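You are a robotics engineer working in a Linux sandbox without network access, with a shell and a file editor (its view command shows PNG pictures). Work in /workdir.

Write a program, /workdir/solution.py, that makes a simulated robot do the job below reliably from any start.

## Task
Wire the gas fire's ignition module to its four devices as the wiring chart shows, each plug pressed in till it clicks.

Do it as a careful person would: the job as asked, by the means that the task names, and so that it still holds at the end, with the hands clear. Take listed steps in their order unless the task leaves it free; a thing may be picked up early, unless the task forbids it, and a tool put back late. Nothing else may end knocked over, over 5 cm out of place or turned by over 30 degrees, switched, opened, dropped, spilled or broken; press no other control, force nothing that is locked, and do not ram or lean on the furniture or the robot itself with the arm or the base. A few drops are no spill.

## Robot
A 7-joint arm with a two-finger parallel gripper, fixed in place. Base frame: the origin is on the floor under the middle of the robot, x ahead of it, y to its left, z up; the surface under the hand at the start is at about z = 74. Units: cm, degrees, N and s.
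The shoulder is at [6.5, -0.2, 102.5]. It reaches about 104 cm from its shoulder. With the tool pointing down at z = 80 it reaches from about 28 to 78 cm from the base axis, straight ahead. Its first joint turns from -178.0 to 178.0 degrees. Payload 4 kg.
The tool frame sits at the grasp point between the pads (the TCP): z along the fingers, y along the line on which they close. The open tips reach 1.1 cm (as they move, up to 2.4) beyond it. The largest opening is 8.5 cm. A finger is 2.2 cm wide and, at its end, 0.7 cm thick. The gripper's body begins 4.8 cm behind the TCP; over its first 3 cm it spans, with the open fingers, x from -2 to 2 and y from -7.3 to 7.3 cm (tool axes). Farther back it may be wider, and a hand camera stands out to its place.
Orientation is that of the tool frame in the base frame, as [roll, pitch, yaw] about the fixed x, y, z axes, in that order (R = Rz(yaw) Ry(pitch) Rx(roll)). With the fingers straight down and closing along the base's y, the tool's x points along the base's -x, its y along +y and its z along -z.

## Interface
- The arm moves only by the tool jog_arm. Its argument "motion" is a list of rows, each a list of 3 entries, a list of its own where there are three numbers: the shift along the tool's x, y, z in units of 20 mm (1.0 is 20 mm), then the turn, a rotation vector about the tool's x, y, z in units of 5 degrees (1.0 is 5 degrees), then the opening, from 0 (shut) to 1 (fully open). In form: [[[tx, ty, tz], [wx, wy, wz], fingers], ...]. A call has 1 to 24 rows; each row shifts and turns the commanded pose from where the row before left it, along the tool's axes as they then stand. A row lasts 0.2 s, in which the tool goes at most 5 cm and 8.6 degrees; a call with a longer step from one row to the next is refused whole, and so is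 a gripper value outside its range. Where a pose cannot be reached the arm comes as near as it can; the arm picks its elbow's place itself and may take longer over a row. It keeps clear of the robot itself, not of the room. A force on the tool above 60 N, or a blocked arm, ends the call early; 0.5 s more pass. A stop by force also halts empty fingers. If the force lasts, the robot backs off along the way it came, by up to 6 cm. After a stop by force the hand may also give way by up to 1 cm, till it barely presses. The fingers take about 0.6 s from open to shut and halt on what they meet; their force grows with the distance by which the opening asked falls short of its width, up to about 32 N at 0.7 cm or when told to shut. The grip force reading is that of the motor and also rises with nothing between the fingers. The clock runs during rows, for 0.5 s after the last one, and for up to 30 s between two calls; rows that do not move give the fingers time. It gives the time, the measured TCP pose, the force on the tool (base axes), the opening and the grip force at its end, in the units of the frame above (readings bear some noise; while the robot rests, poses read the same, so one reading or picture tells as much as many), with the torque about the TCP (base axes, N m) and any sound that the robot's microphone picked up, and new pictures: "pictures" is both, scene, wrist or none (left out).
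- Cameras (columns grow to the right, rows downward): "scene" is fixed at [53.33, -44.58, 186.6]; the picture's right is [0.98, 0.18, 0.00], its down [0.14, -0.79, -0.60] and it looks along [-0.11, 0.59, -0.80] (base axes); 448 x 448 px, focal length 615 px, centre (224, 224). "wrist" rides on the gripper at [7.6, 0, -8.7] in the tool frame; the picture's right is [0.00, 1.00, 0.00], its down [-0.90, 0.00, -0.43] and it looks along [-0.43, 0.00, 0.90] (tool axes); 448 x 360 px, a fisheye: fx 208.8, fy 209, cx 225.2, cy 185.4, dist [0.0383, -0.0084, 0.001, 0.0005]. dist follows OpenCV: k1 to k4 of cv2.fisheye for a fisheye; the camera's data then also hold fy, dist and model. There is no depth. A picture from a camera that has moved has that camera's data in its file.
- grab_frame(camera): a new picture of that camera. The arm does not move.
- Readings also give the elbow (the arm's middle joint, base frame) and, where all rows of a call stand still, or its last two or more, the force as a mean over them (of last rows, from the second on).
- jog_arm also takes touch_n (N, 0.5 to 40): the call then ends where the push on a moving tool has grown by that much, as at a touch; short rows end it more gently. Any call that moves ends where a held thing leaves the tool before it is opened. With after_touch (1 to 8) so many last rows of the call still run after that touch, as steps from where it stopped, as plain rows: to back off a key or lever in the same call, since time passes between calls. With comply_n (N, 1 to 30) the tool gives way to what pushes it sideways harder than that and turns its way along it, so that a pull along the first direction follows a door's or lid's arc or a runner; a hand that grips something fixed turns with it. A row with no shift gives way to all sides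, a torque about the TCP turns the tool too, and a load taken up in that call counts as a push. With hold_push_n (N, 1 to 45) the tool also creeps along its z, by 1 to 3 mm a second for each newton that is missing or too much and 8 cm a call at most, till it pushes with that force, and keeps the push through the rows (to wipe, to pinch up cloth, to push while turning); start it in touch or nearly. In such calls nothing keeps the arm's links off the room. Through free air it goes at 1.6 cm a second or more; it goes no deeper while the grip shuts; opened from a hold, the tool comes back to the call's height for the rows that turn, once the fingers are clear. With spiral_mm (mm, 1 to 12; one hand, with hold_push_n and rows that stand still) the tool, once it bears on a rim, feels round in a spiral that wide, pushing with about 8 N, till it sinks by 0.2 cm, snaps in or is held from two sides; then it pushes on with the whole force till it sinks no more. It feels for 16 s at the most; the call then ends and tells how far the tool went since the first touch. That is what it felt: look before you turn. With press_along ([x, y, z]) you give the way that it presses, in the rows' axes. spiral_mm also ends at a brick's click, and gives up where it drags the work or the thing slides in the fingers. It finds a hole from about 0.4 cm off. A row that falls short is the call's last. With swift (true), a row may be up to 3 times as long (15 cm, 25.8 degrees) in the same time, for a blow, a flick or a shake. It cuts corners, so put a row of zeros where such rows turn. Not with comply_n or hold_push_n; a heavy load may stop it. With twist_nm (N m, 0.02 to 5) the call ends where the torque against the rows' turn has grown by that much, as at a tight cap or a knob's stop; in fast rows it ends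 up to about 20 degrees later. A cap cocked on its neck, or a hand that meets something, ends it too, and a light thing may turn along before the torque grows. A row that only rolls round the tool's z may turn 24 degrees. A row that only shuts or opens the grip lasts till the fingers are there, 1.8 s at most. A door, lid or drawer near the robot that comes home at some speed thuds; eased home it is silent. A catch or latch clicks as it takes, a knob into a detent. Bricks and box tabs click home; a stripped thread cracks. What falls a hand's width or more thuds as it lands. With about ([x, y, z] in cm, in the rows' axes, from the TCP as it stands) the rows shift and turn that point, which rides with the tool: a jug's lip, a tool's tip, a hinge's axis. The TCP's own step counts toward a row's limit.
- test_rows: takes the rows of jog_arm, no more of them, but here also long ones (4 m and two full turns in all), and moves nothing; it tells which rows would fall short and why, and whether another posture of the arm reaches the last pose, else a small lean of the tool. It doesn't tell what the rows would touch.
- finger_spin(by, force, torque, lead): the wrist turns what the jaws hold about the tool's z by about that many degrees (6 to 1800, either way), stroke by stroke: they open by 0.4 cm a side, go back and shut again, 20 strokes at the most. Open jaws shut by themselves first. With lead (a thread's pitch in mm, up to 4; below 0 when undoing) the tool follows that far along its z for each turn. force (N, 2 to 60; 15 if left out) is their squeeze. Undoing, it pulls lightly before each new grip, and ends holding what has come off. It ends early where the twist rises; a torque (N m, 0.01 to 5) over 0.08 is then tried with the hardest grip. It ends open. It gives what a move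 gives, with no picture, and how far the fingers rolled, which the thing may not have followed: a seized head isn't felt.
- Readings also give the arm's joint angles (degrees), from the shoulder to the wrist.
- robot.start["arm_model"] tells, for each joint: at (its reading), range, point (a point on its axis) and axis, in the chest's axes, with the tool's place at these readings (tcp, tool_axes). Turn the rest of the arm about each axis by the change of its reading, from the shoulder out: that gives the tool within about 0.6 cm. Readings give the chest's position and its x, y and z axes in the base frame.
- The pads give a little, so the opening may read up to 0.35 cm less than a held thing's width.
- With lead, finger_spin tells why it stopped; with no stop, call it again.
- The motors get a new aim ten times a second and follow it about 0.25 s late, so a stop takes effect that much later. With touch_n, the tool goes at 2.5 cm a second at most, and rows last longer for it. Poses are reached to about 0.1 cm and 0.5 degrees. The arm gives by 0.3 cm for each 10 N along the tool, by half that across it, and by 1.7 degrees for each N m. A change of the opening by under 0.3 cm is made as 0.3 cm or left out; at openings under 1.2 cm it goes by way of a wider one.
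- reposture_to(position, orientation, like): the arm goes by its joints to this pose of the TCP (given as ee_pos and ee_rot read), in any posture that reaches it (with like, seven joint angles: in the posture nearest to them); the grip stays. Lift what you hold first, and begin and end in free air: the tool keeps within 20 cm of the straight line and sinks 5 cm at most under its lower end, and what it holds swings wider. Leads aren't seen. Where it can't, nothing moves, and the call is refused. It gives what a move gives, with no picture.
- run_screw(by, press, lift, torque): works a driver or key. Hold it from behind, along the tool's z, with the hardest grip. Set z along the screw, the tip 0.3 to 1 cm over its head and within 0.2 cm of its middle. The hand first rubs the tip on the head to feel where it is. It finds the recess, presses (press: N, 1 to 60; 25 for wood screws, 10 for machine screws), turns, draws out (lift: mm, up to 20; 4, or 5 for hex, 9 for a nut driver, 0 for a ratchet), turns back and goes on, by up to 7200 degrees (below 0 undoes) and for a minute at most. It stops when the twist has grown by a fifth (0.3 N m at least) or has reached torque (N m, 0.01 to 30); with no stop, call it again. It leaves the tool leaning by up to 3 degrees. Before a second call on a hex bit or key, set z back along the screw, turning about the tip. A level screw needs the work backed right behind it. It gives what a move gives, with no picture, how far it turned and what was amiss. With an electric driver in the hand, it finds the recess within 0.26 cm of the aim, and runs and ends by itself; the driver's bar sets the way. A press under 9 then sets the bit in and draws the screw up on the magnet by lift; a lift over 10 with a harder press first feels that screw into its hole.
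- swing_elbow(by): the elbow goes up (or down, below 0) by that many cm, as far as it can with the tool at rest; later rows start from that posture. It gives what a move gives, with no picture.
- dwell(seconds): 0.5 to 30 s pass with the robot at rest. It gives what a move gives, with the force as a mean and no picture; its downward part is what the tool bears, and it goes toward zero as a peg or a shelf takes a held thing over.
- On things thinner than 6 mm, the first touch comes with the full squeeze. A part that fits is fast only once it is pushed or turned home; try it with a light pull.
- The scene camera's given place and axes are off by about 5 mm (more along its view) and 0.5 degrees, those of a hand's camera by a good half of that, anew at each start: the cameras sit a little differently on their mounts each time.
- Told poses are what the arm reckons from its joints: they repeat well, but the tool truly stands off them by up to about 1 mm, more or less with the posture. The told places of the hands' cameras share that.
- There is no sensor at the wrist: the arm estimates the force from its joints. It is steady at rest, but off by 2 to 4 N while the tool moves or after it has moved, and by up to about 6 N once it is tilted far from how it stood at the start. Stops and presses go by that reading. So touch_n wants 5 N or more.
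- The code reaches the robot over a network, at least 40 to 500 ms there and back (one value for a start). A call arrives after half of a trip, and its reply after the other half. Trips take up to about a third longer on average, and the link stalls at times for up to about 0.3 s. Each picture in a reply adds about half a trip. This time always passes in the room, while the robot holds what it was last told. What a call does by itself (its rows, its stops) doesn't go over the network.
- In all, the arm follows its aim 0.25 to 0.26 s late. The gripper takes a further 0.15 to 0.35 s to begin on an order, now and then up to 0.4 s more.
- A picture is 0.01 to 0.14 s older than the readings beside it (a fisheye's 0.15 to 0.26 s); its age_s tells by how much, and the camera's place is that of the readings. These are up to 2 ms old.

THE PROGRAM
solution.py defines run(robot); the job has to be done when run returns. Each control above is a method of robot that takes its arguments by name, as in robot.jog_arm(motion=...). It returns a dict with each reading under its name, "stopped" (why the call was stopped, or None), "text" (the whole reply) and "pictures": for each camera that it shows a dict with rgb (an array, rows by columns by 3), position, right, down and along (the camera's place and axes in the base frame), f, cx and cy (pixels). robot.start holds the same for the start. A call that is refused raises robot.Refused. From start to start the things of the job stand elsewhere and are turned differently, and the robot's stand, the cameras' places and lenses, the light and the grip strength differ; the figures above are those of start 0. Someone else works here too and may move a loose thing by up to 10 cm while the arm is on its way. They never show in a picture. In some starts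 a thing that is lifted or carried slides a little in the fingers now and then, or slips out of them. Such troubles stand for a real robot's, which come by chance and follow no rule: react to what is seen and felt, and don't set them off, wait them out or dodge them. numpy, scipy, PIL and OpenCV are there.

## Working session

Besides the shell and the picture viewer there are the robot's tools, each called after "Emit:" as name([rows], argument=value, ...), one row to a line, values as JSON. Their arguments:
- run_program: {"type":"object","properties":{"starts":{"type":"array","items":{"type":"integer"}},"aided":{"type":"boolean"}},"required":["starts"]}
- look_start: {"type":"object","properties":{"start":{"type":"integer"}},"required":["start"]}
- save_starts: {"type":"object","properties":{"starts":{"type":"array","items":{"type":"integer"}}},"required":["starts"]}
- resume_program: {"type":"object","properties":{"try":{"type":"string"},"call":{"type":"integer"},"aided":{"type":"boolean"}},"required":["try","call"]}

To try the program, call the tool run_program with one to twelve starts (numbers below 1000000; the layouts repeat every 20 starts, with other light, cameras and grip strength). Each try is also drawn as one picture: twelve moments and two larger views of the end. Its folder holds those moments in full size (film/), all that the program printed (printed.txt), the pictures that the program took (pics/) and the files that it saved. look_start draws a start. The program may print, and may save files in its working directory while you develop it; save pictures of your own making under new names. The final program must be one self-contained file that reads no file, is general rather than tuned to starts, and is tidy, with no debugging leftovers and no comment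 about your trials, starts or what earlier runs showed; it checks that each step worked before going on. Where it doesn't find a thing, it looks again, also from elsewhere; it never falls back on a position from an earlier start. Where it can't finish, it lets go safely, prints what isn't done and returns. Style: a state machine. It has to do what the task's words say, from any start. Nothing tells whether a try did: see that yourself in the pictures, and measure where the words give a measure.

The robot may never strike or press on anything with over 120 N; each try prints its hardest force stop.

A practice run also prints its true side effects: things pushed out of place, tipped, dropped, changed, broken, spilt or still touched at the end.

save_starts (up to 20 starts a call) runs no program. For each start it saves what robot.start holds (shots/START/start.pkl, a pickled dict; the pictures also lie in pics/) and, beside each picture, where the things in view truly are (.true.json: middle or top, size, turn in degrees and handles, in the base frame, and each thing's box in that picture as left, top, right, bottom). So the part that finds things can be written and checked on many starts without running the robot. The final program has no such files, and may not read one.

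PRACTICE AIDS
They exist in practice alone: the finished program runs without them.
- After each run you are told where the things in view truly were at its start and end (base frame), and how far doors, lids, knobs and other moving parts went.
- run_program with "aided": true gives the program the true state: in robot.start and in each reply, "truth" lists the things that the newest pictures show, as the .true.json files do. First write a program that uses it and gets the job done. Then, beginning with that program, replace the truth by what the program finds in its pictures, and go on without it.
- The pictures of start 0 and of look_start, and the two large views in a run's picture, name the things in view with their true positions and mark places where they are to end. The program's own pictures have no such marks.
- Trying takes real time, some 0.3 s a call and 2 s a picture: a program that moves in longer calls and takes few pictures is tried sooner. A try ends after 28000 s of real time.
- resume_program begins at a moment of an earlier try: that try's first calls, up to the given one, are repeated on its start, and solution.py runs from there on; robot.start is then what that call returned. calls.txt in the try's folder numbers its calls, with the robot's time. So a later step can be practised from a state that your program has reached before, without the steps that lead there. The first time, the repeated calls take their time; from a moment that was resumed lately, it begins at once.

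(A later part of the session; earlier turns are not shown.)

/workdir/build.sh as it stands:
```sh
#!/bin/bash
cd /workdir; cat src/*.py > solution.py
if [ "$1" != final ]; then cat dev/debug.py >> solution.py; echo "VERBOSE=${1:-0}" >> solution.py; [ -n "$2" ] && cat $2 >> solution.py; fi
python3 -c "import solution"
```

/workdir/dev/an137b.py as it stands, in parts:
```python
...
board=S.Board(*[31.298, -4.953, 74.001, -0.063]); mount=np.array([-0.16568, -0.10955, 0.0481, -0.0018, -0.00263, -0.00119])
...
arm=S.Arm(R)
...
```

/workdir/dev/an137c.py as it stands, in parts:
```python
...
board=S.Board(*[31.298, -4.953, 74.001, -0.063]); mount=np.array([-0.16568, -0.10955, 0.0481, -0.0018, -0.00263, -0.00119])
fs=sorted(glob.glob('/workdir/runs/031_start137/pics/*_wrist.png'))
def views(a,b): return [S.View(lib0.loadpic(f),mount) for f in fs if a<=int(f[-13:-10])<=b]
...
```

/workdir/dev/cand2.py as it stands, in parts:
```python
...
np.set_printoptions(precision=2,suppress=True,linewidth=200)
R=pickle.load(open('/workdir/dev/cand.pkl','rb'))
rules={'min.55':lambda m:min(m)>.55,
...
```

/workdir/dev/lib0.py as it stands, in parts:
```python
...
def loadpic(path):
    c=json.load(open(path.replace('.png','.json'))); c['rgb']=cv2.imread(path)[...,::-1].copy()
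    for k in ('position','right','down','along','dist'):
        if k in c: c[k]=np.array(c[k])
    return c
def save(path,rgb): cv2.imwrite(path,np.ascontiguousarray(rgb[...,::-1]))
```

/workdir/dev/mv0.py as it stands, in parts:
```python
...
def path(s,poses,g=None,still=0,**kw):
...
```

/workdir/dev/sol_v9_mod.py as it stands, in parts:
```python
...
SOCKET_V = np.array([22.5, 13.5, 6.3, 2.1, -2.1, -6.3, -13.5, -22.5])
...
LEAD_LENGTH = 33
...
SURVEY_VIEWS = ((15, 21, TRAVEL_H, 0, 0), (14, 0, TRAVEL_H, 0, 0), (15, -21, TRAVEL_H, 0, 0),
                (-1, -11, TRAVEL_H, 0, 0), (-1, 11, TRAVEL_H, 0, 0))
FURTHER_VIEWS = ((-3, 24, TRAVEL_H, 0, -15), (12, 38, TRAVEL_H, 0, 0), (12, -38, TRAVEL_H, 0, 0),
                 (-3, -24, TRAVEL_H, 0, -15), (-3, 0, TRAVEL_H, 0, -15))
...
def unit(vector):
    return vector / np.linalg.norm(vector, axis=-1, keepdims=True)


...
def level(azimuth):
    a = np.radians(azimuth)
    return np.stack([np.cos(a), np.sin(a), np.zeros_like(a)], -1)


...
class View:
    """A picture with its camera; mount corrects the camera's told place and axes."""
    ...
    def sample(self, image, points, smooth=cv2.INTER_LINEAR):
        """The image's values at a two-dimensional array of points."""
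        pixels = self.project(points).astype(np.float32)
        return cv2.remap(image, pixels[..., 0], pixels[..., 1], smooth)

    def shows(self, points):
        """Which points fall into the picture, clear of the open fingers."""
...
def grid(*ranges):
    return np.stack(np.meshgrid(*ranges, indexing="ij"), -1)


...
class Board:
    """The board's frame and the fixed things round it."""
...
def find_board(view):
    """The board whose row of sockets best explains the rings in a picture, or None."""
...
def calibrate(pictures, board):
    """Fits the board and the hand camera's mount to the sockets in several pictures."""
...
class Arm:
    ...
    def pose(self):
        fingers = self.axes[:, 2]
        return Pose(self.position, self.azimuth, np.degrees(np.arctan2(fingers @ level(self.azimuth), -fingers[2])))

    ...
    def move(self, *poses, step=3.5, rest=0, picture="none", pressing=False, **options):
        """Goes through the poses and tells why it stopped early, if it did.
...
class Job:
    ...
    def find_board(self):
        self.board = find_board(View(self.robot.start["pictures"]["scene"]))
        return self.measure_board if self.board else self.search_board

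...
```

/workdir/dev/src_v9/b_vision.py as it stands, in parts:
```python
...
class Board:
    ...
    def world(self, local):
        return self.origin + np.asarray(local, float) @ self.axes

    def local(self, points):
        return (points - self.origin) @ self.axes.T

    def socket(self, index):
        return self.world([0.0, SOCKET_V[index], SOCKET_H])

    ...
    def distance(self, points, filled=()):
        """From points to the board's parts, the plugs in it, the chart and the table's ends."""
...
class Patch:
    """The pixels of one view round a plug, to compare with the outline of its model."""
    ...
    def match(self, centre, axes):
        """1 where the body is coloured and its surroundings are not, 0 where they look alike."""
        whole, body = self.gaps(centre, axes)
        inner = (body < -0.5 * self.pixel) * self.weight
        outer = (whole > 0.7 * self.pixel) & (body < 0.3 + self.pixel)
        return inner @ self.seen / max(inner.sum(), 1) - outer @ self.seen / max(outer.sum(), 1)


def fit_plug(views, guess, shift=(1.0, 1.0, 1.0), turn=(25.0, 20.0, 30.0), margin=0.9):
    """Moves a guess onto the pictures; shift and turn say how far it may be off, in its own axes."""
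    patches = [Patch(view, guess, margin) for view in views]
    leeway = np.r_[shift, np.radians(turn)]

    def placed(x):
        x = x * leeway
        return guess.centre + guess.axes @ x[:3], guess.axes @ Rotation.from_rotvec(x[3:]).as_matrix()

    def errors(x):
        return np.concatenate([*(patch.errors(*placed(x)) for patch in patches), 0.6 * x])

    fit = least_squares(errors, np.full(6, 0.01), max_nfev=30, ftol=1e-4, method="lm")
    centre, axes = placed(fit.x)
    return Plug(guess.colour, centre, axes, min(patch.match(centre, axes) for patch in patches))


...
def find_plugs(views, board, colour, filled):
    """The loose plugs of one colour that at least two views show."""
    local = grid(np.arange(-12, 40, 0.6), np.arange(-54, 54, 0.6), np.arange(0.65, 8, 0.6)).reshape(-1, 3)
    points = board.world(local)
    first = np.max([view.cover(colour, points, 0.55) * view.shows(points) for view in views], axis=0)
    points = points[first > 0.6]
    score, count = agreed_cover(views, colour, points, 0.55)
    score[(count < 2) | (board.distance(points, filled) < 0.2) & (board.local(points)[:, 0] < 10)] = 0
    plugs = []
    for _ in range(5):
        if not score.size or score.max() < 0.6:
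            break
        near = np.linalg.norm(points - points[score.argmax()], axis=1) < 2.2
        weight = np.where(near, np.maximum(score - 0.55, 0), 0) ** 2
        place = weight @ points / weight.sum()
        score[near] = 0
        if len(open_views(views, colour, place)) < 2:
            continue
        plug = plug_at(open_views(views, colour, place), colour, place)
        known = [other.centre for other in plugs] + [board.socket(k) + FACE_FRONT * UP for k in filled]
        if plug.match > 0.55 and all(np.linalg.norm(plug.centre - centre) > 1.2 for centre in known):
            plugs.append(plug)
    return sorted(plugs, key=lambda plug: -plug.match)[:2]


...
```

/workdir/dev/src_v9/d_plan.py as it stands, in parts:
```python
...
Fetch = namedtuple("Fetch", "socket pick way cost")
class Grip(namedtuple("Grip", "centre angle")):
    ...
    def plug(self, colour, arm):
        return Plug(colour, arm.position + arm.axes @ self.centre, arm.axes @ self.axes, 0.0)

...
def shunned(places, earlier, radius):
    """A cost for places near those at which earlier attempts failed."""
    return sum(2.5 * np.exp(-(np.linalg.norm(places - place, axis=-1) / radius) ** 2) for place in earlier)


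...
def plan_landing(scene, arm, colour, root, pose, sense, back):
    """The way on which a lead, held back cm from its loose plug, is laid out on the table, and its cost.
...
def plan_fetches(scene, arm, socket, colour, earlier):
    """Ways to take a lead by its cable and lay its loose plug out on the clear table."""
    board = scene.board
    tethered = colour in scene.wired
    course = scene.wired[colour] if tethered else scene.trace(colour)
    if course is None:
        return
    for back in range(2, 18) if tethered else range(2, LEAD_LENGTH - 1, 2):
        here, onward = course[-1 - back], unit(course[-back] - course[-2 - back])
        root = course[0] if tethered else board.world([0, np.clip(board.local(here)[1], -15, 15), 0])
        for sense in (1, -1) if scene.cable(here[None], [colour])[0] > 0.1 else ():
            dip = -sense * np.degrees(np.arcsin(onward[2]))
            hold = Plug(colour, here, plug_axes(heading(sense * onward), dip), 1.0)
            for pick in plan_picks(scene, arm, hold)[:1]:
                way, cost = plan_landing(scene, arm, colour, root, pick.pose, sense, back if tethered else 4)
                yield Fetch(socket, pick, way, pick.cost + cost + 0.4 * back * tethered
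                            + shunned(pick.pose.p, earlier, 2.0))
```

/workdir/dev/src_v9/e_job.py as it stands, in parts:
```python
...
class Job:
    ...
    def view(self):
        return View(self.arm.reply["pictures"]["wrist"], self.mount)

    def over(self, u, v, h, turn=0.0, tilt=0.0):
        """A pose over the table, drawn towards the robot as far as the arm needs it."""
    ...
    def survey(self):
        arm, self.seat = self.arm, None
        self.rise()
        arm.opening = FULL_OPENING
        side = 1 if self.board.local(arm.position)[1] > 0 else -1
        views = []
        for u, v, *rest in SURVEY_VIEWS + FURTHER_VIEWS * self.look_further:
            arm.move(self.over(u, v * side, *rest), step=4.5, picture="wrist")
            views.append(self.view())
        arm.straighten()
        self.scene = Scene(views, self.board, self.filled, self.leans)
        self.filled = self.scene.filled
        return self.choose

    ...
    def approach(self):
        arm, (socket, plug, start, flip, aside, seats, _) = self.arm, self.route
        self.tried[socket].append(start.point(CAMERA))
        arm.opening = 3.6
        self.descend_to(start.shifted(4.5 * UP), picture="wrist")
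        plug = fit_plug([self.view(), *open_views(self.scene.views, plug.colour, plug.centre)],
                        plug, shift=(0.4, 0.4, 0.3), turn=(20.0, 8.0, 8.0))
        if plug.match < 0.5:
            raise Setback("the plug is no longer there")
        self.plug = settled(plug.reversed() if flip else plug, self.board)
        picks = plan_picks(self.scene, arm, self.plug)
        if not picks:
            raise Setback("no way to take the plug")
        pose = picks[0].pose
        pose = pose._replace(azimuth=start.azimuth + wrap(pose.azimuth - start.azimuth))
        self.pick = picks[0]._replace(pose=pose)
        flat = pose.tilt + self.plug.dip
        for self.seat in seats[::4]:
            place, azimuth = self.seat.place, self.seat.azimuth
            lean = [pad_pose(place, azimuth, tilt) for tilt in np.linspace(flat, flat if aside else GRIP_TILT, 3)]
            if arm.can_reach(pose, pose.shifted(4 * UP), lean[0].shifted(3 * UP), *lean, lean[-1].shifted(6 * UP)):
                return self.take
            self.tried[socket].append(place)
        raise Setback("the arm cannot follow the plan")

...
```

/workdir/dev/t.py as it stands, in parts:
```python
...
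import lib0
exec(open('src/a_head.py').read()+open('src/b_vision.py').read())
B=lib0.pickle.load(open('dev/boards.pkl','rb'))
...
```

```bash
cd /workdir && python3 - <<'EOF'
import re
def sub(f,a,b):
    s=open(f).read(); assert s.count(a)==1,(f,a,s.count(a)); open(f,'w').write(s.replace(a,b))
sub('src/b_vision.py','min(patch.match(centre, axes) for patch in patches))','np.mean([patch.match(centre, axes) for patch in patches]))')
sub('src/b_vision.py','if plug.match > 0.55 and','if plug.match > 0.66 and')
sub('src/e_job.py','''        if plug.match < 0.5:
''','''        if Patch(self.view(), plug, 0.9).match(plug.centre, plug.axes) < 0.5:
''')
sub('src/d_plan.py','''    for back in range(2, 18) if tethered else range(2, LEAD_LENGTH - 1, 2):
        here, onward = course[-1 - back], unit(course[-back] - course[-2 - back])
        root = course[0] if tethered else board.world([0, np.clip(board.local(here)[1], -15, 15), 0])
''','''    root = course[0]
    if not tethered:
        # Of two loose ends, the one with less room round it is fetched, and brought nearer to its socket.
        course = min(course, course[::-1], key=lambda points: board.distance(points[-1]))
        root = board.world([5.0, (board.local(course[-1])[1] + SOCKET_V[socket]) / 2, 0])
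    for back in range(2, 18) if tethered else range(2, LEAD_LENGTH - 1, 2):
        here, onward = course[-1 - back], unit(course[-back] - course[-2 - back])
''')
sub('src/d_plan.py','''                way, cost = plan_landing(scene, arm, colour, root, pick.pose, sense, back if tethered else 4)
                yield Fetch(socket, pick, way, pick.cost + cost + 0.4 * back * tethered
                            + shunned(pick.pose.p, earlier, 2.0))
''','''                way, cost = plan_landing(scene, arm, colour, root, pick.pose, sense, back if tethered else min(back, 8))
                yield Fetch(socket, pick, way, pick.cost + cost + 0.4 * back + shunned(pick.pose.p, earlier, 2.0))
''')
sub('src/e_job.py','''        views = []
        for u, v, *rest in SURVEY_VIEWS + FURTHER_VIEWS * self.look_further:
            arm.move(self.over(u, v * side, *rest), step=4.5, picture="wrist")
''','''        # A second look is taken from other places, as a lead may hide a plug from the first ones.
        du, dv, _ = self.look_further * np.array([2.0, 5.0, 0.0]) * level(137.5 * sum(self.tries.values()))
        views = []
        for u, v, *rest in SURVEY_VIEWS + FURTHER_VIEWS * self.look_further:
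            arm.move(self.over(u + du, v * side + dv, *rest), step=4.5, picture="wrist")
''')
EOF
./build.sh final; python3 dev/an137b.py | sed 's/np.float64//g; s/array//g'; sed -n 245,295p runs/031_start137/calls.txt | tr '\n' ';'
```

```text
306 310 [(([21.6, 31.2,  0.5]), 83, -1, (0.93), 48), (([ 8.4, 18.9,  1.2]), 83, 39, (0.88), 34)]
    7 [(([21.6, 31.2,  0.5]), 0, (12.6)), (([21.6, 31.2,  0.5]), 180, (47.0)), (([ 8.4, 18.9,  1.2]), 0, (29.0)), (([ 8.4, 18.9,  1.2]), 180, (12.6))]
    4 [(([21.6, 31.2,  0.5]), 0, (21.1)), (([21.6, 31.2,  0.5]), 180, (49.3)), (([ 8.4, 18.9,  1.2]), 0, (38.9)), (([ 8.4, 18.9,  1.2]), 180, (22.0))]
    fetch [((5.5), [10.0, 11.0, 5.0]), ((5.5), [12.0, 9.0, 5.0]), ((6.0), [10.0, 11.0, 5.0])]
311 321 [(([21.6, 31.1,  0.7]), 82, 0, (0.93), 60), (([ 8.3, 18.9,  1.2]), 80, 42, (0.79), 40)]
    7 [(([21.6, 31.1,  0.7]), 0, (12.5)), (([21.6, 31.1,  0.7]), 180, (47.2)), (([ 8.3, 18.9,  1.2]), 0, (28.6)), (([ 8.3, 18.9,  1.2]), 180, (12.0))]
    4 [(([21.6, 31.1,  0.7]), 0, (21.0)), (([21.6, 31.1,  0.7]), 180, (49.5)), (([ 8.3, 18.9,  1.2]), 0, (38.5)), (([ 8.3, 18.9,  1.2]), 180, (21.4))]
    fetch [((5.6), [10.0, 11.0, 5.0]), ((5.8), [12.0, 10.0, 5.0]), ((6.0), [10.0, 11.0, 5.0])]
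331 335 [(([11.8, 24.5,  0.6]), 113, 0, (0.91), 48), (([ 8.4, 18.8,  1.2]), 83, 36, (0.85), 32)]
    7 [(([11.8, 24.5,  0.6]), 0, (15.1)), (([11.8, 24.5,  0.6]), 180, (41.3)), (([ 8.4, 18.8,  1.2]), 0, (32.2)), (([ 8.4, 18.8,  1.2]), 180, (12.4))]
    4 [(([11.8, 24.5,  0.6]), 0, (22.9)), (([11.8, 24.5,  0.6]), 180, (43.8)), (([ 8.4, 18.8,  1.2]), 0, (42.9)), (([ 8.4, 18.8,  1.2]), 180, (20.3))]
    fetch [((6.5), [10.0, 7.0, 5.0]), ((6.7), [11.0, 7.0, 5.0]), ((7.1), [9.0, 8.0, 5.0])]
337 347 [(([11.8, 24.5,  0.6]), 113, -1, (0.91), 48), (([ 8.4, 18.8,  1.2]), 79, 36, (0.84), 34)]
    7 [(([11.8, 24.5,  0.6]), 0, (15.1)), (([11.8, 24.5,  0.6]), 180, (41.4)), (([ 8.4, 18.8,  1.2]), 0, (32.1)), (([ 8.4, 18.8,  1.2]), 180, (12.6))]
    4 [(([11.8, 24.5,  0.6]), 0, (22.9)), (([11.8, 24.5,  0.6]), 180, (43.9)), (([ 8.4, 18.8,  1.2]), 0, (43.0)), (([ 8.4, 18.8,  1.2]), 180, (20.5))]
    fetch [((6.4), [10.0, 7.0, 5.0]), ((6.7), [9.0, 8.0, 5.0]), ((6.7), [11.0, 7.0, 5.0])]
357 361 [(([11.8, 24.5,  0.5]), 113, -1, (0.92), 48), (([ 8.4, 18.7,  1. ]), 82, 25, (0.89), 6)]
    7 [(([11.8, 24.5,  0.5]), 0, (15.3)), (([11.8, 24.5,  0.5]), 180, (41.2)), (([ 8.4, 18.7,  1. ]), 0, (33.0)), (([ 8.4, 18.7,  1. ]), 180, (12.9))]
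    4 [(([11.8, 24.5,  0.5]), 0, (23.2)), (([11.8, 24.5,  0.5]), 180, (43.8)), (([ 8.4, 18.7,  1. ]), 0, (44.0)), (([ 8.4, 18.7,  1. ]), 180, (20.9))]
    fetch [((6.4), [11.0, 6.0, 4.0]), ((6.7), [11.0, 6.0, 4.0]), ((7.1), [9.0, 8.0, 5.0])]
363 373 [(([ 8.4, 18.6,  1. ]), 80, 27, (0.84), 18), (([11.8, 24.5,  0.5]), 113, 1, (0.82), 48)]
    7 [(([ 8.4, 18.6,  1. ]), 0, (32.3)), (([ 8.4, 18.6,  1. ]), 180, (12.8)), (([11.8, 24.5,  0.5]), 0, (15.3)), (([11.8, 24.5,  0.5]), 180, (41.1))]
    4 [(([ 8.4, 18.6,  1. ]), 0, (43.2)), (([ 8.4, 18.6,  1. ]), 180, (20.7)), (([11.8, 24.5,  0.5]), 0, (23.2)), (([11.8, 24.5,  0.5]), 180, (43.7))]
    fetch [((6.5), [11.0, 6.0, 4.0]), ((6.8), [11.0, 6.0, 4.0]), ((7.3), [9.0, 8.0, 4.0])]
382 386 [(([14.4, 17.9,  0.5]), 125, 1, (0.84), 60)]
    7 [(([14.4, 17.9,  0.5]), 0, (22.5)), (([14.4, 17.9,  0.5]), 180, (6.6))]
    4 [(([14.4, 17.9,  0.5]), 0, (26.5)), (([14.4, 17.9,  0.5]), 180, (21.3))]
    fetch [((6.5), [12.0, 3.0, 4.0]), ((6.7), [9.0, 6.0, 5.0]), ((7.3), [9.0, 6.0, 5.0])]
388 397 [(([14.4, 17.9,  0.6]), 125, 0, (0.84), 60)]
    7 [(([14.4, 17.9,  0.6]), 0, (22.5)), (([14.4, 17.9,  0.6]), 180, (6.5))]
    4 [(([14.4, 17.9,  0.6]), 0, (26.5)), (([14.4, 17.9,  0.6]), 180, (21.2))]
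    fetch [((6.5), [12.0, 3.0, 4.0]), ((6.7), [9.0, 6.0, 5.0]), ((7.0), [12.0, 4.0, 4.0])]
398 408 [(([14.4, 17.9,  0.5]), 125, 0, (0.84), 60)]
    7 [(([14.4, 17.9,  0.5]), 0, (22.5)), (([14.4, 17.9,  0.5]), 180, (6.5))]
    4 [(([14.4, 17.9,  0.5]), 0, (26.5)), (([14.4, 17.9,  0.5]), 180, (21.2))]
    fetch [((6.3), [9.0, 6.0, 5.0]), ((6.5), [12.0, 3.0, 4.0]), ((7.0), [9.0, 5.0, 5.0])]
409 418 [(([14.4, 17.9,  0.6]), 125, -1, (0.84), 60)]
    7 [(([14.4, 17.9,  0.6]), 0, (22.5)), (([14.4, 17.9,  0.6]), 180, (6.6))]
    4 [(([14.4, 17.9,  0.6]), 0, (26.5)), (([14.4, 17.9,  0.6]), 180, (21.2))]
    fetch [((5.5), [10.0, 4.0, 5.0]), ((5.9), [10.0, 5.0, 5.0]), ((6.5), [12.0, 3.0, 4.0])]
419 429 [(([14.4, 17.8,  0.6]), 125, 0, (0.85), 60)]
    7 [(([14.4, 17.8,  0.6]), 0, (22.5)), (([14.4, 17.8,  0.6]), 180, (6.5))]
    4 [(([14.4, 17.8,  0.6]), 0, (26.5)), (([14.4, 17.8,  0.6]), 180, (21.2))]
    fetch [((6.5), [9.0, 6.0, 5.0]), ((6.5), [12.0, 3.0, 4.0]), ((7.0), [9.0, 6.0, 5.0])]
431 440 [(([14.4, 17.9,  0.6]), 125, 0, (0.85), 60)]
    7 [(([14.4, 17.9,  0.6]), 0, (22.4)), (([14.4, 17.9,  0.6]), 180, (6.5))]
    4 [(([14.4, 17.9,  0.6]), 0, (26.5)), (([14.4, 17.9,  0.6]), 180, (21.2))]
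    fetch [((5.5), [10.0, 4.0, 5.0]), ((6.0), [10.0, 5.0, 5.0]), ((6.5), [12.0, 3.0, 4.0])]
451 455 [(([10.7, 10.9,  1.3]), 67, 35, (0.87), 60)]
    7 [(([10.7, 10.9,  1.3]), 0, (14.1)), (([10.7, 10.9,  1.3]), 180, (32.7))]
    4 [(([10.7, 10.9,  1.3]), 0, (30.4)), (([10.7, 10.9,  1.3]), 180, (37.9))]
    fetch [((4.8), [13.0, 5.0, 7.0]), ((5.0), [13.0, 5.0, 7.0]), ((5.0), [15.0, 4.0, 6.0])]
456 466 [(([10.7, 10.9,  1.4]), 67, 35, (0.86), 60)]
    7 [(([10.7, 10.9,  1.4]), 0, (13.9)), (([10.7, 10.9,  1.4]), 180, (32.5))]
    4 [(([10.7, 10.9,  1.4]), 0, (30.1)), (([10.7, 10.9,  1.4]), 180, (37.8))]
    fetch [((4.9), [12.0, 3.0, 3.0]), ((5.2), [11.0, 3.0, 3.0]), ((5.8), [14.0, 2.0, 3.0])]
474 479 [(([14.8, 11.6,  0.6]), -173, -1, (0.86), 60)]
    7 [(([14.8, 11.6,  0.6]), -180, (24.3)), (([14.8, 11.6,  0.6]), 180, (4.2))]
    4 [(([14.8, 11.6,  0.6]), -180, (31.7)), (([14.8, 11.6,  0.6]), 180, (18.3))]
    fetch [((4.6), [10.0, 5.0, 7.0]), ((4.8), [10.0, 4.0, 7.0]), ((5.4), [9.0, 6.0, 7.0])]
245 652.0 s test_rows;246 657.0 s jog_arm;247 664.2 s jog_arm;248 667.6 s jog_arm;249 668.8 s jog_arm;250 670.5 s jog_arm;251 672.0 s jog_arm;252 673.8 s jog_arm;253 675.0 s jog_arm;254 676.2 s jog_arm;255 677.4 s jog_arm;256 678.6 s jog_arm;257 679.8 s jog_arm;258 680.6 s jog_arm;259 682.2 s jog_arm;260 687.2 s jog_arm;261 688.4 s jog_arm;262 690.2 s jog_arm;263 693.2 s jog_arm;264 695.2 s jog_arm;265 697.3 s jog_arm;266 699.4 s jog_arm;267 701.4 s jog_arm;268 714.1 s jog_arm;269 716.1 s jog_arm;270 718.2 s jog_arm;271 720.3 s jog_arm;272 722.4 s jog_arm;273 724.1 s jog_arm;274 726.1 s jog_arm;275 730.5 s jog_arm;276 732.6 s jog_arm;277 734.8 s jog_arm;278 738.6 s reposture_to;279 770.7 s jog_arm;280 772.9 s jog_arm;281 774.5 s jog_arm;282 785.6 s jog_arm;283 787.5 s jog_arm;284 793.6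 s jog_arm;285 794.8 s jog_arm;286 796.2 s jog_arm;287 798.2 s jog_arm;288 800.2 s jog_arm;289 802.3 s jog_arm;290 804.6 s jog_arm;291 807.3 s reposture_to;292 818.5 s jog_arm;293 820.6 s jog_arm;294 822.6 s jog_arm;295 824.9 s jog_arm;
```

```bash
cd /workdir && python3 - <<'EOF'
def sub(f,a,b):
    s=open(f).read(); assert s.count(a)==1,(f,a,s.count(a)); open(f,'w').write(s.replace(a,b))
sub('src/e_job.py','''        du, dv, _ = self.look_further * np.array([2.0, 5.0, 0.0]) * level(137.5 * sum(self.tries.values()))
''','''        shift = 5.0 * np.sin(sum(self.tries.values())) * self.look_further
''')
sub('src/e_job.py','self.over(u + du, v * side + dv, *rest)','self.over(u, v * side + shift, *rest)')
EOF
cat > dev/pre_x.py <<'EOF'
def PRE(job):
    job.board=Board(*[31.298, -4.953, 74.001, -0.063]); job.mount=np.array([-0.16568, -0.10955, 0.0481, -0.0018, -0.00263, -0.00119])
    job.filled.update({6:'green',5:'green',1:'red',2:'red',0:'blue',3:'blue'}); job.leans.update({k:0. for k in job.filled}); job.scene=1
    job.find_board=lambda: job.survey
EOF
./build.sh 0 dev/pre_x.py
```

```text
(no output)
```

Emit:
resume_program(try="031_start137", call=267, aided=true)

```text
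start 137: the program ran to its end; ended at 1126 s after 143 calls; force stops 0; side effects: none; picture: runs/032_start137/film.png
truly, at the start (base frame, cm): red lead middle [56.1, -3.4, 74.3]; red plug middle [47.2, 4.7, 74.6], turned -104.0 degrees; red plug middle [45.4, -6.2, 74.6], turned -104.0 degrees; blue lead middle [55.7, 7.3, 74.4]; blue plug middle [44.5, 10.1, 74.6], turned -72.0 degrees; blue plug middle [47.5, -0.8, 74.6], turned -79.0 degrees; yellow lead middle [59.3, 17.0, 74.4]; yellow plug middle [53.9, 27.2, 74.6], turned -124.0 degrees; yellow plug middle [47.8, 18.2, 74.6], turned -122.0 degrees; green lead middle [56.8, -27.1, 74.3]; green plug middle [46.4, -22.1, 74.6], turned -88.0 degrees; green plug middle [46.8, -33.1, 74.6], turned -88.0 degrees; wiring chart middle [77.9, -11.4, 87.3], turned -96.0 degrees
truly, at the end (base frame, cm): red lead middle [37.4, 5.0, 84.5]; red plug middle [31.3, 8.5, 79.0], turned -161.0 degrees; red plug middle [31.3, 1.3, 79.0], turned 10.0 degrees; blue lead middle [35.7, 4.0, 81.8]; blue plug middle [31.3, 17.4, 79.1], turned -146.0 degrees; blue plug middle [31.4, -2.9, 79.1], turned 25.0 degrees; yellow lead middle [32.5, -17.7, 87.0]; yellow plug middle [31.3, -7.1, 79.0], turned -173.0 degrees; yellow plug middle [31.3, -27.5, 79.0], turned 156.0 degrees; green lead middle [27.7, -12.4, 85.4]; green plug middle [31.3, -11.3, 79.0], turned 66.0 degrees; green plug middle [31.3, -18.5, 79.0], turned -44.0 degrees
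RESULT filled 8 tries [0, 0, 0, 0, 0, 0, 3, 1] real 602
```

```bash
cd /workdir && cat runs/032_start137/dbg.txt | cut -c1-240; diff -r src dev/src_v9
```

```text
[survey] #0
      #6 repo [-42   3  -8 117   1  60  33]
    y [ 8.39 18.89  1.24] az85 dip42 m0.79 | err [ 0.11  0.13 -0.06] ang 17 tilt 63
    t=716 filled [0, 1, 2, 3, 5, 6] loops {'r': '12/-0..12', 'b': '9/-0..8', 'g': '15/-10..0'} h []
[survey] #6
    y [ 8.36 18.88  1.19] az80 dip42 m0.79 | err [ 0.07  0.12 -0.11] ang 15 tilt 63
    t=747 filled [0, 1, 2, 3, 5, 6] loops {'r': '12/-0..12', 'b': '9/-0..8', 'g': '15/-9..0'} h []
  SOCKET 7 try 1 y [ 8.34 18.94  1.17] az-100 dip-39 m0.81 | err [ 0.06  0.17 -0.13] ang 167 tilt 64 cost 12.0
    pick tilt 25 open 3.0 cost 5.4 az -100; seat [ 16. -16.] az 60 straight -116 cost 3.9 ASIDE yellow flip 180
      #24 jog_ t=816 p=[ 47.84 -20.04  77.88] F=[-1.1  2.   1.9] w=1.27 J=[-38  49 -35  99  50  55  36] stopped in row 4: the force on the tool changed by as much as was asked; the commanded pose now lies on the row's line, as far along as 
[survey] #25
    y [9.59 7.82 1.19] az42 dip25 m0.93 | err [-0.    0.05 -0.01] ang 130 tilt 65
    t=836 filled [0, 1, 2, 3, 5, 6] loops {'r': '13/-0..12', 'b': '11/-0..7', 'g': '15/-9..0'} h [('b', 0.1, 3)]
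  SOCKET 7 try 2 y [ 15.4  -14.13   0.63] az-119 dip0 m0.90 | err [ 0.08  0.1  -0.27] ang 1 tilt 90 cost 3.6
    pick tilt 0 open 3.0 cost 0.9 az -119; seat [ 23.5 -34. ] az -105 straight -120 cost 2.0 
      #41 jog_ t=868 p=[ 54.52 -39.07  79.32] F=[-4.1  6.9 -0.4] w=1.85 J=[-41  57  -5  62   4  62 -69] stopped in row 12: the force on the tool changed by as much as was asked; the commanded pose now lies on the row's line, as far along as
set_down: stopped in row 12: the force on the tool changed by as much as was asked; the commanded pose now lies on the row's line, as far along as the tool got
[recover] #41
[survey] #43
    y [ 21.94 -29.72   1.  ] az-92 dip-7 m0.91 | err [ 0.01  0.1  -0.1 ] ang 153 tilt 110
    y [4.85 2.   3.93] az126 dip-17 m0.71 | err [ 0.05  0.04 -0.27] ang 88 tilt 88
    t=890 filled [0, 1, 2, 3, 5, 6] loops {'r': '13/-0..12', 'b': '9/-1..6', 'g': '14/-10..0'} h [('b', 0.1, 4), ('b', 0.1, 4)]
  SOCKET 7 try 3 y [ 21.92 -29.71   1.07] az-93 dip-20 m0.90 | err [-0.02  0.11 -0.03] ang 140 tilt 110 cost 5.5
    pick tilt 12 open 3.0 cost 0.9 az -93; seat [ 17.5 -28. ] az -90 straight -101 cost 4.4 
    check_grip #60: w 1.27 reserve 1.77 face [ 1.5  -1.75 -0.01] true off [-0.19 -0.04  0.57] tilt 111 
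    check_grip #63: w 1.32 reserve 0.19 face [ 1.5  -1.64 -0.03] true off [-0.07 -0.02  0.57] tilt 112 
    FLATTEN 0.80 2.47/1 3.23/0 3.30/2 3.28/9 3.20/13 2.96/15 2.82/17 2.51/18 2.53/3 2.53/2
    check_grip #73: w 1.27 reserve 1.14 face [ 1.5  -1.39 -0.01] true off [0.11 0.01 0.07] tilt 92 
    carry [([14.0, -31.0, 4.0], -95), ([2.0, -29.0, 6.0], -115), ([-0.0, -22.0, 5.0], -115)] room/slack/drag [ 1.53 35.6   0.  ] maxF 4
    aim #78: w 1.27 reserve 1.16 face [ 1.5  -1.36 -0.05] true off [ 0.04 -0.05  0.14] tilt 2 lean -115
    press: -0.51/-2 0.34/-4s 0.34/2 0.37/8 0.43/11 0.83/14! 0.91/13 0.92/20
[survey] #90
    y [ 2.8  -0.44  4.23] az71 dip-5 m0.82 | err [-0.1  -0.09  0.13] ang 159 tilt 90
    t=990 filled [0, 1, 2, 3, 5, 6, 7] loops {'r': '12/-0..12', 'b': '9/0..6', 'y': '15/-3..2', 'g': '15/-10..0'} h [('b', 0.1, 4), ('b', 0.1, 4)]
[survey] #97
    y [ 2.8  -0.53  4.3 ] az70 dip-14 m0.69 | err [-0.1  -0.18  0.21] ang 155 tilt 90
    t=1018 filled [0, 1, 2, 3, 5, 6, 7] loops {'r': '12/-0..12', 'b': '9/-0..7', 'y': '16/-3..2', 'g': '15/-9..0'} h [('b', 0.1, 4), ('b', 0.1, 4)]
  SOCKET 4 try 1 y [ 2.8  -0.5   4.28] az71 dip-14 m0.68 | err [-0.1  -0.15  0.18] ang 156 tilt 90 cost 12.4
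    pick tilt 25 open 3.0 cost 5.0 az 71; seat [17.5 -6. ] az 60 straight 90 cost 7.2 
      #114 jog_ t=1060 p=[ 48.79 -11.05  77.34] F=[-1.5  0.8 -0.1] w=1.27 J=[-11  40  17 110 -40  36 117] stopped in row 3: the force on the tool changed by as much as was asked; the commanded pose now lies on the row's line, as far along a
    check_grip #117: w 1.32 reserve 0.52 face [ 1.5  -1.37 -0.01] true off [-0.04 -0.01  0.07] tilt 90 
    carry [([16.0, -5.0, 4.0], 49), ([6.0, -6.0, 6.0], 7), ([-0.0, -2.0, 5.0], 7)] room/slack/drag [ 0.91 22.98  0.  ] maxF 2
    aim #122: w 1.32 reserve 0.49 face [ 1.5  -1.33  0.06] true off [0.02 0.04 0.06] tilt 1 lean 7
    press: -0.52/-1 0.40/-6s 0.40/4 0.42/10 0.52/15 0.91/13! 0.94/20 0.94/29
[survey] #134
      #142 repo [-48   3 -15 117   1  60  32]
    t=1118 filled [0, 1, 2, 3, 4, 5, 6, 7] loops {'r': '12/-0..12', 'b': '9/-0..7', 'y': '16/-1..4', 'g': '14/-10..0'} h [('b', 0.1, 2), ('b', 0.1, 2)]
All eight plugs have clicked home.
END red plug [-0.01 13.45  5.  ] 1
END red plug [-0.    6.25  5.  ] 0
END blue plug [-0.02 22.35  5.1 ] 2
END blue plug [0.1  2.05 5.1 ] 2
END yellow plug [ 0.   -2.15  5.  ] 0
END yellow plug [  0.03 -22.55   5.  ] 0
END green plug [ 0.01 -6.35  5.  ] 0
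END green plug [  0.02 -13.55   5.  ] 0
RESULT filled 8 tries [0, 0, 0, 0, 0, 0, 3, 1] real 602
diff -r src/b_vision.py dev/src_v9/b_vision.py
319c319
<     return Plug(guess.colour, centre, axes, np.mean([patch.match(centre, axes) for patch in patches]))
---
>     return Plug(guess.colour, centre, axes, min(patch.match(centre, axes) for patch in patches))
363c363
<         if plug.match > 0.66 and all(np.linalg.norm(plug.centre - centre) > 1.2 for centre in known):
---
>         if plug.match > 0.55 and all(np.linalg.norm(plug.centre - centre) > 1.2 for centre in known):
diff -r src/d_plan.py dev/src_v9/d_plan.py
367,371d366
<     root = course[0]
<     if not tethered:
<         # Of two loose ends, the one with less room round it is fetched, and brought nearer to its socket.
<         course = min(course, course[::-1], key=lambda points: board.distance(points[-1]))
<         root = board.world([5.0, (board.local(course[-1])[1] + SOCKET_V[socket]) / 2, 0])
373a369
>         root = course[0] if tethered else board.world([0, np.clip(board.local(here)[1], -15, 15), 0])
378,379c374,376
<                 way, cost = plan_landing(scene, arm, colour, root, pick.pose, sense, back if tethered else min(back, 8))
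<                 yield Fetch(socket, pick, way, pick.cost + cost + 0.4 * back + shunned(pick.pose.p, earlier, 2.0))
---
>                 way, cost = plan_landing(scene, arm, colour, root, pick.pose, sense, back if tethered else 4)
>                 yield Fetch(socket, pick, way, pick.cost + cost + 0.4 * back * tethered
>                             + shunned(pick.pose.p, earlier, 2.0))
diff -r src/e_job.py dev/src_v9/e_job.py
141,142d140
<         # A second look is taken from other places, as a lead may hide a plug from the first ones.
<         shift = 5.0 * np.sin(sum(self.tries.values())) * self.look_further
145c143
<             arm.move(self.over(u, v * side + shift, *rest), step=4.5, picture="wrist")
---
>             arm.move(self.over(u, v * side, *rest), step=4.5, picture="wrist")
201c199
<         if Patch(self.view(), plug, 0.9).match(plug.centre, plug.axes) < 0.5:
---
>         if plug.match < 0.5:
```

View /workdir/runs/032_start137/film.png

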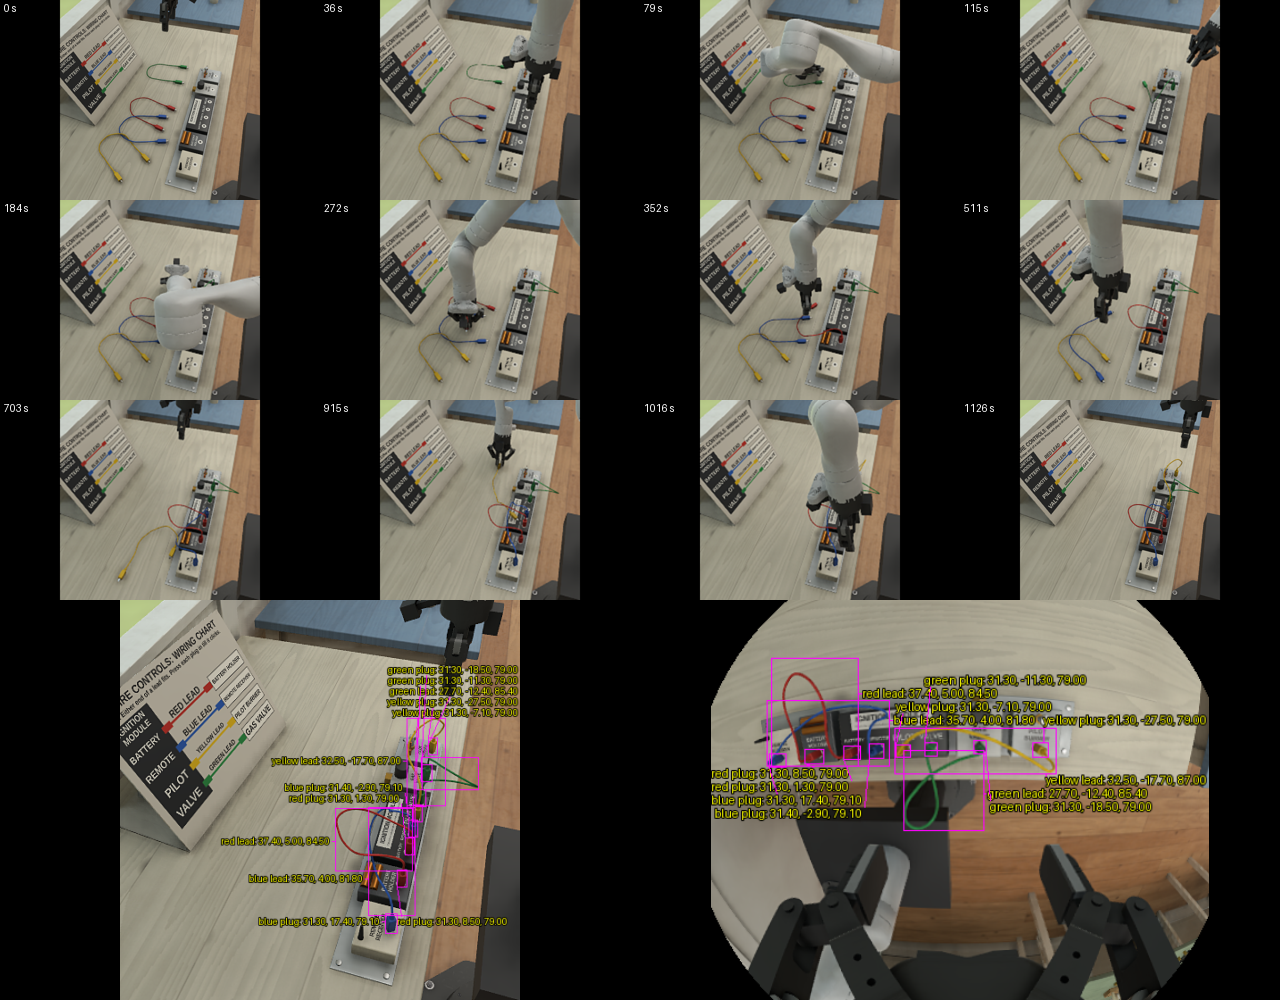

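```bash
cd /workdir && cat > dev/pre_x.py <<'EOF'
def PRE(job):
    job.board=Board(*[31.298, -4.953, 74.001, -0.063]); job.mount=np.array([-0.16568, -0.10955, 0.0481, -0.0018, -0.00263, -0.00119])
    job.filled.update({6:'green',5:'green',1:'red',2:'red',0:'blue',3:'blue'}); job.leans.update({k:0. for k in job.filled}); job.scene=1
    job.find_board=lambda: job.survey
    global plan_routes
    routes=plan_routes
    plan_routes=lambda *a: routes(*a) if job.tries[7] else []
EOF
./build.sh 0 dev/pre_x.py
cat > dev/lay.py <<'EOF'
import sys; sys.path.insert(0,'/workdir/dev'); sys.path.insert(0,'/workdir')
import lib0,numpy as np,cv2,glob,solution as S
ims=[]
for k in range(20):
    d=[d for r in ('026','027') for d in glob.glob(f'/workdir/runs/{r}_start{100+k}')][0]
    fs=sorted(glob.glob(d+'/pics/*_wrist.png'))[1:13]; P=[lib0.loadpic(f) for f in fs]
    b=S.find_board(S.View(P[0])); b,m=S.calibrate(P[1:7],b)
    pts=b.world(S.grid(np.arange(36,-3,-0.2),np.arange(42,-42,-0.2),[.3])[:,:,0])
    V=[S.View(p,m) for p in P[7:12]]
    w=np.array([v.shows(pts)/np.linalg.norm(pts-v.position,axis=-1) for v in V]).argmax(0)
    im=np.take_along_axis(np.array([v.sample(v.rgb,pts,cv2.INTER_CUBIC) for v in V]),w[None,...,None],0)[0].copy()
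    cv2.putText(im,str(k),(5,20),0,0.7,(255,0,255),2); ims.append(im)
lib0.save('/workdir/v/b.png',np.vstack([np.hstack(ims[i:i+4]) for i in range(0,20,4)]))
EOF
python3 dev/lay.py
```

```text
(no output)
```

Emit:
resume_program(try="031_start137", call=267, aided=true)

```text
start 137: the program ran to its end; ended at 2437 s after 427 calls; force stops 0; side effects: none; picture: runs/033_start137/film.png
truly, at the start (base frame, cm): red lead middle [56.1, -3.4, 74.3]; red plug middle [47.2, 4.7, 74.6], turned -104.0 degrees; red plug middle [45.4, -6.2, 74.6], turned -104.0 degrees; blue lead middle [55.7, 7.3, 74.4]; blue plug middle [44.5, 10.1, 74.6], turned -72.0 degrees; blue plug middle [47.5, -0.8, 74.6], turned -79.0 degrees; yellow lead middle [59.3, 17.0, 74.4]; yellow plug middle [53.9, 27.2, 74.6], turned -124.0 degrees; yellow plug middle [47.8, 18.2, 74.6], turned -122.0 degrees; green lead middle [56.8, -27.1, 74.3]; green plug middle [46.4, -22.1, 74.6], turned -88.0 degrees; green plug middle [46.8, -33.1, 74.6], turned -88.0 degrees; wiring chart middle [77.9, -11.4, 87.3], turned -96.0 degrees
truly, at the end (base frame, cm): red lead middle [38.1, 4.7, 80.4]; red plug middle [31.4, 8.5, 79.1], turned -161.0 degrees; red plug middle [31.3, 1.3, 79.0], turned 10.0 degrees; blue lead middle [35.6, 4.3, 81.3]; blue plug middle [31.3, 17.4, 79.1], turned -146.0 degrees; blue plug middle [31.4, -3.0, 79.1], turned 23.0 degrees; yellow lead middle [49.3, -11.1, 76.2]; yellow plug middle [51.6, -11.6, 74.6], turned -46.0 degrees; yellow plug middle [49.4, -17.4, 74.6], turned 105.0 degrees; green lead middle [27.7, -12.4, 85.4]; green plug middle [31.3, -11.3, 79.0], turned 66.0 degrees; green plug middle [31.3, -18.5, 79.0], turned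 -44.0 degrees
Not done: the yellow plug is not in the pilot burner socket.
Not done: the yellow plug is not in the module PILOT socket.
RESULT filled 6 tries [0, 0, 0, 0, 0, 0, 10, 10] real 2031
```

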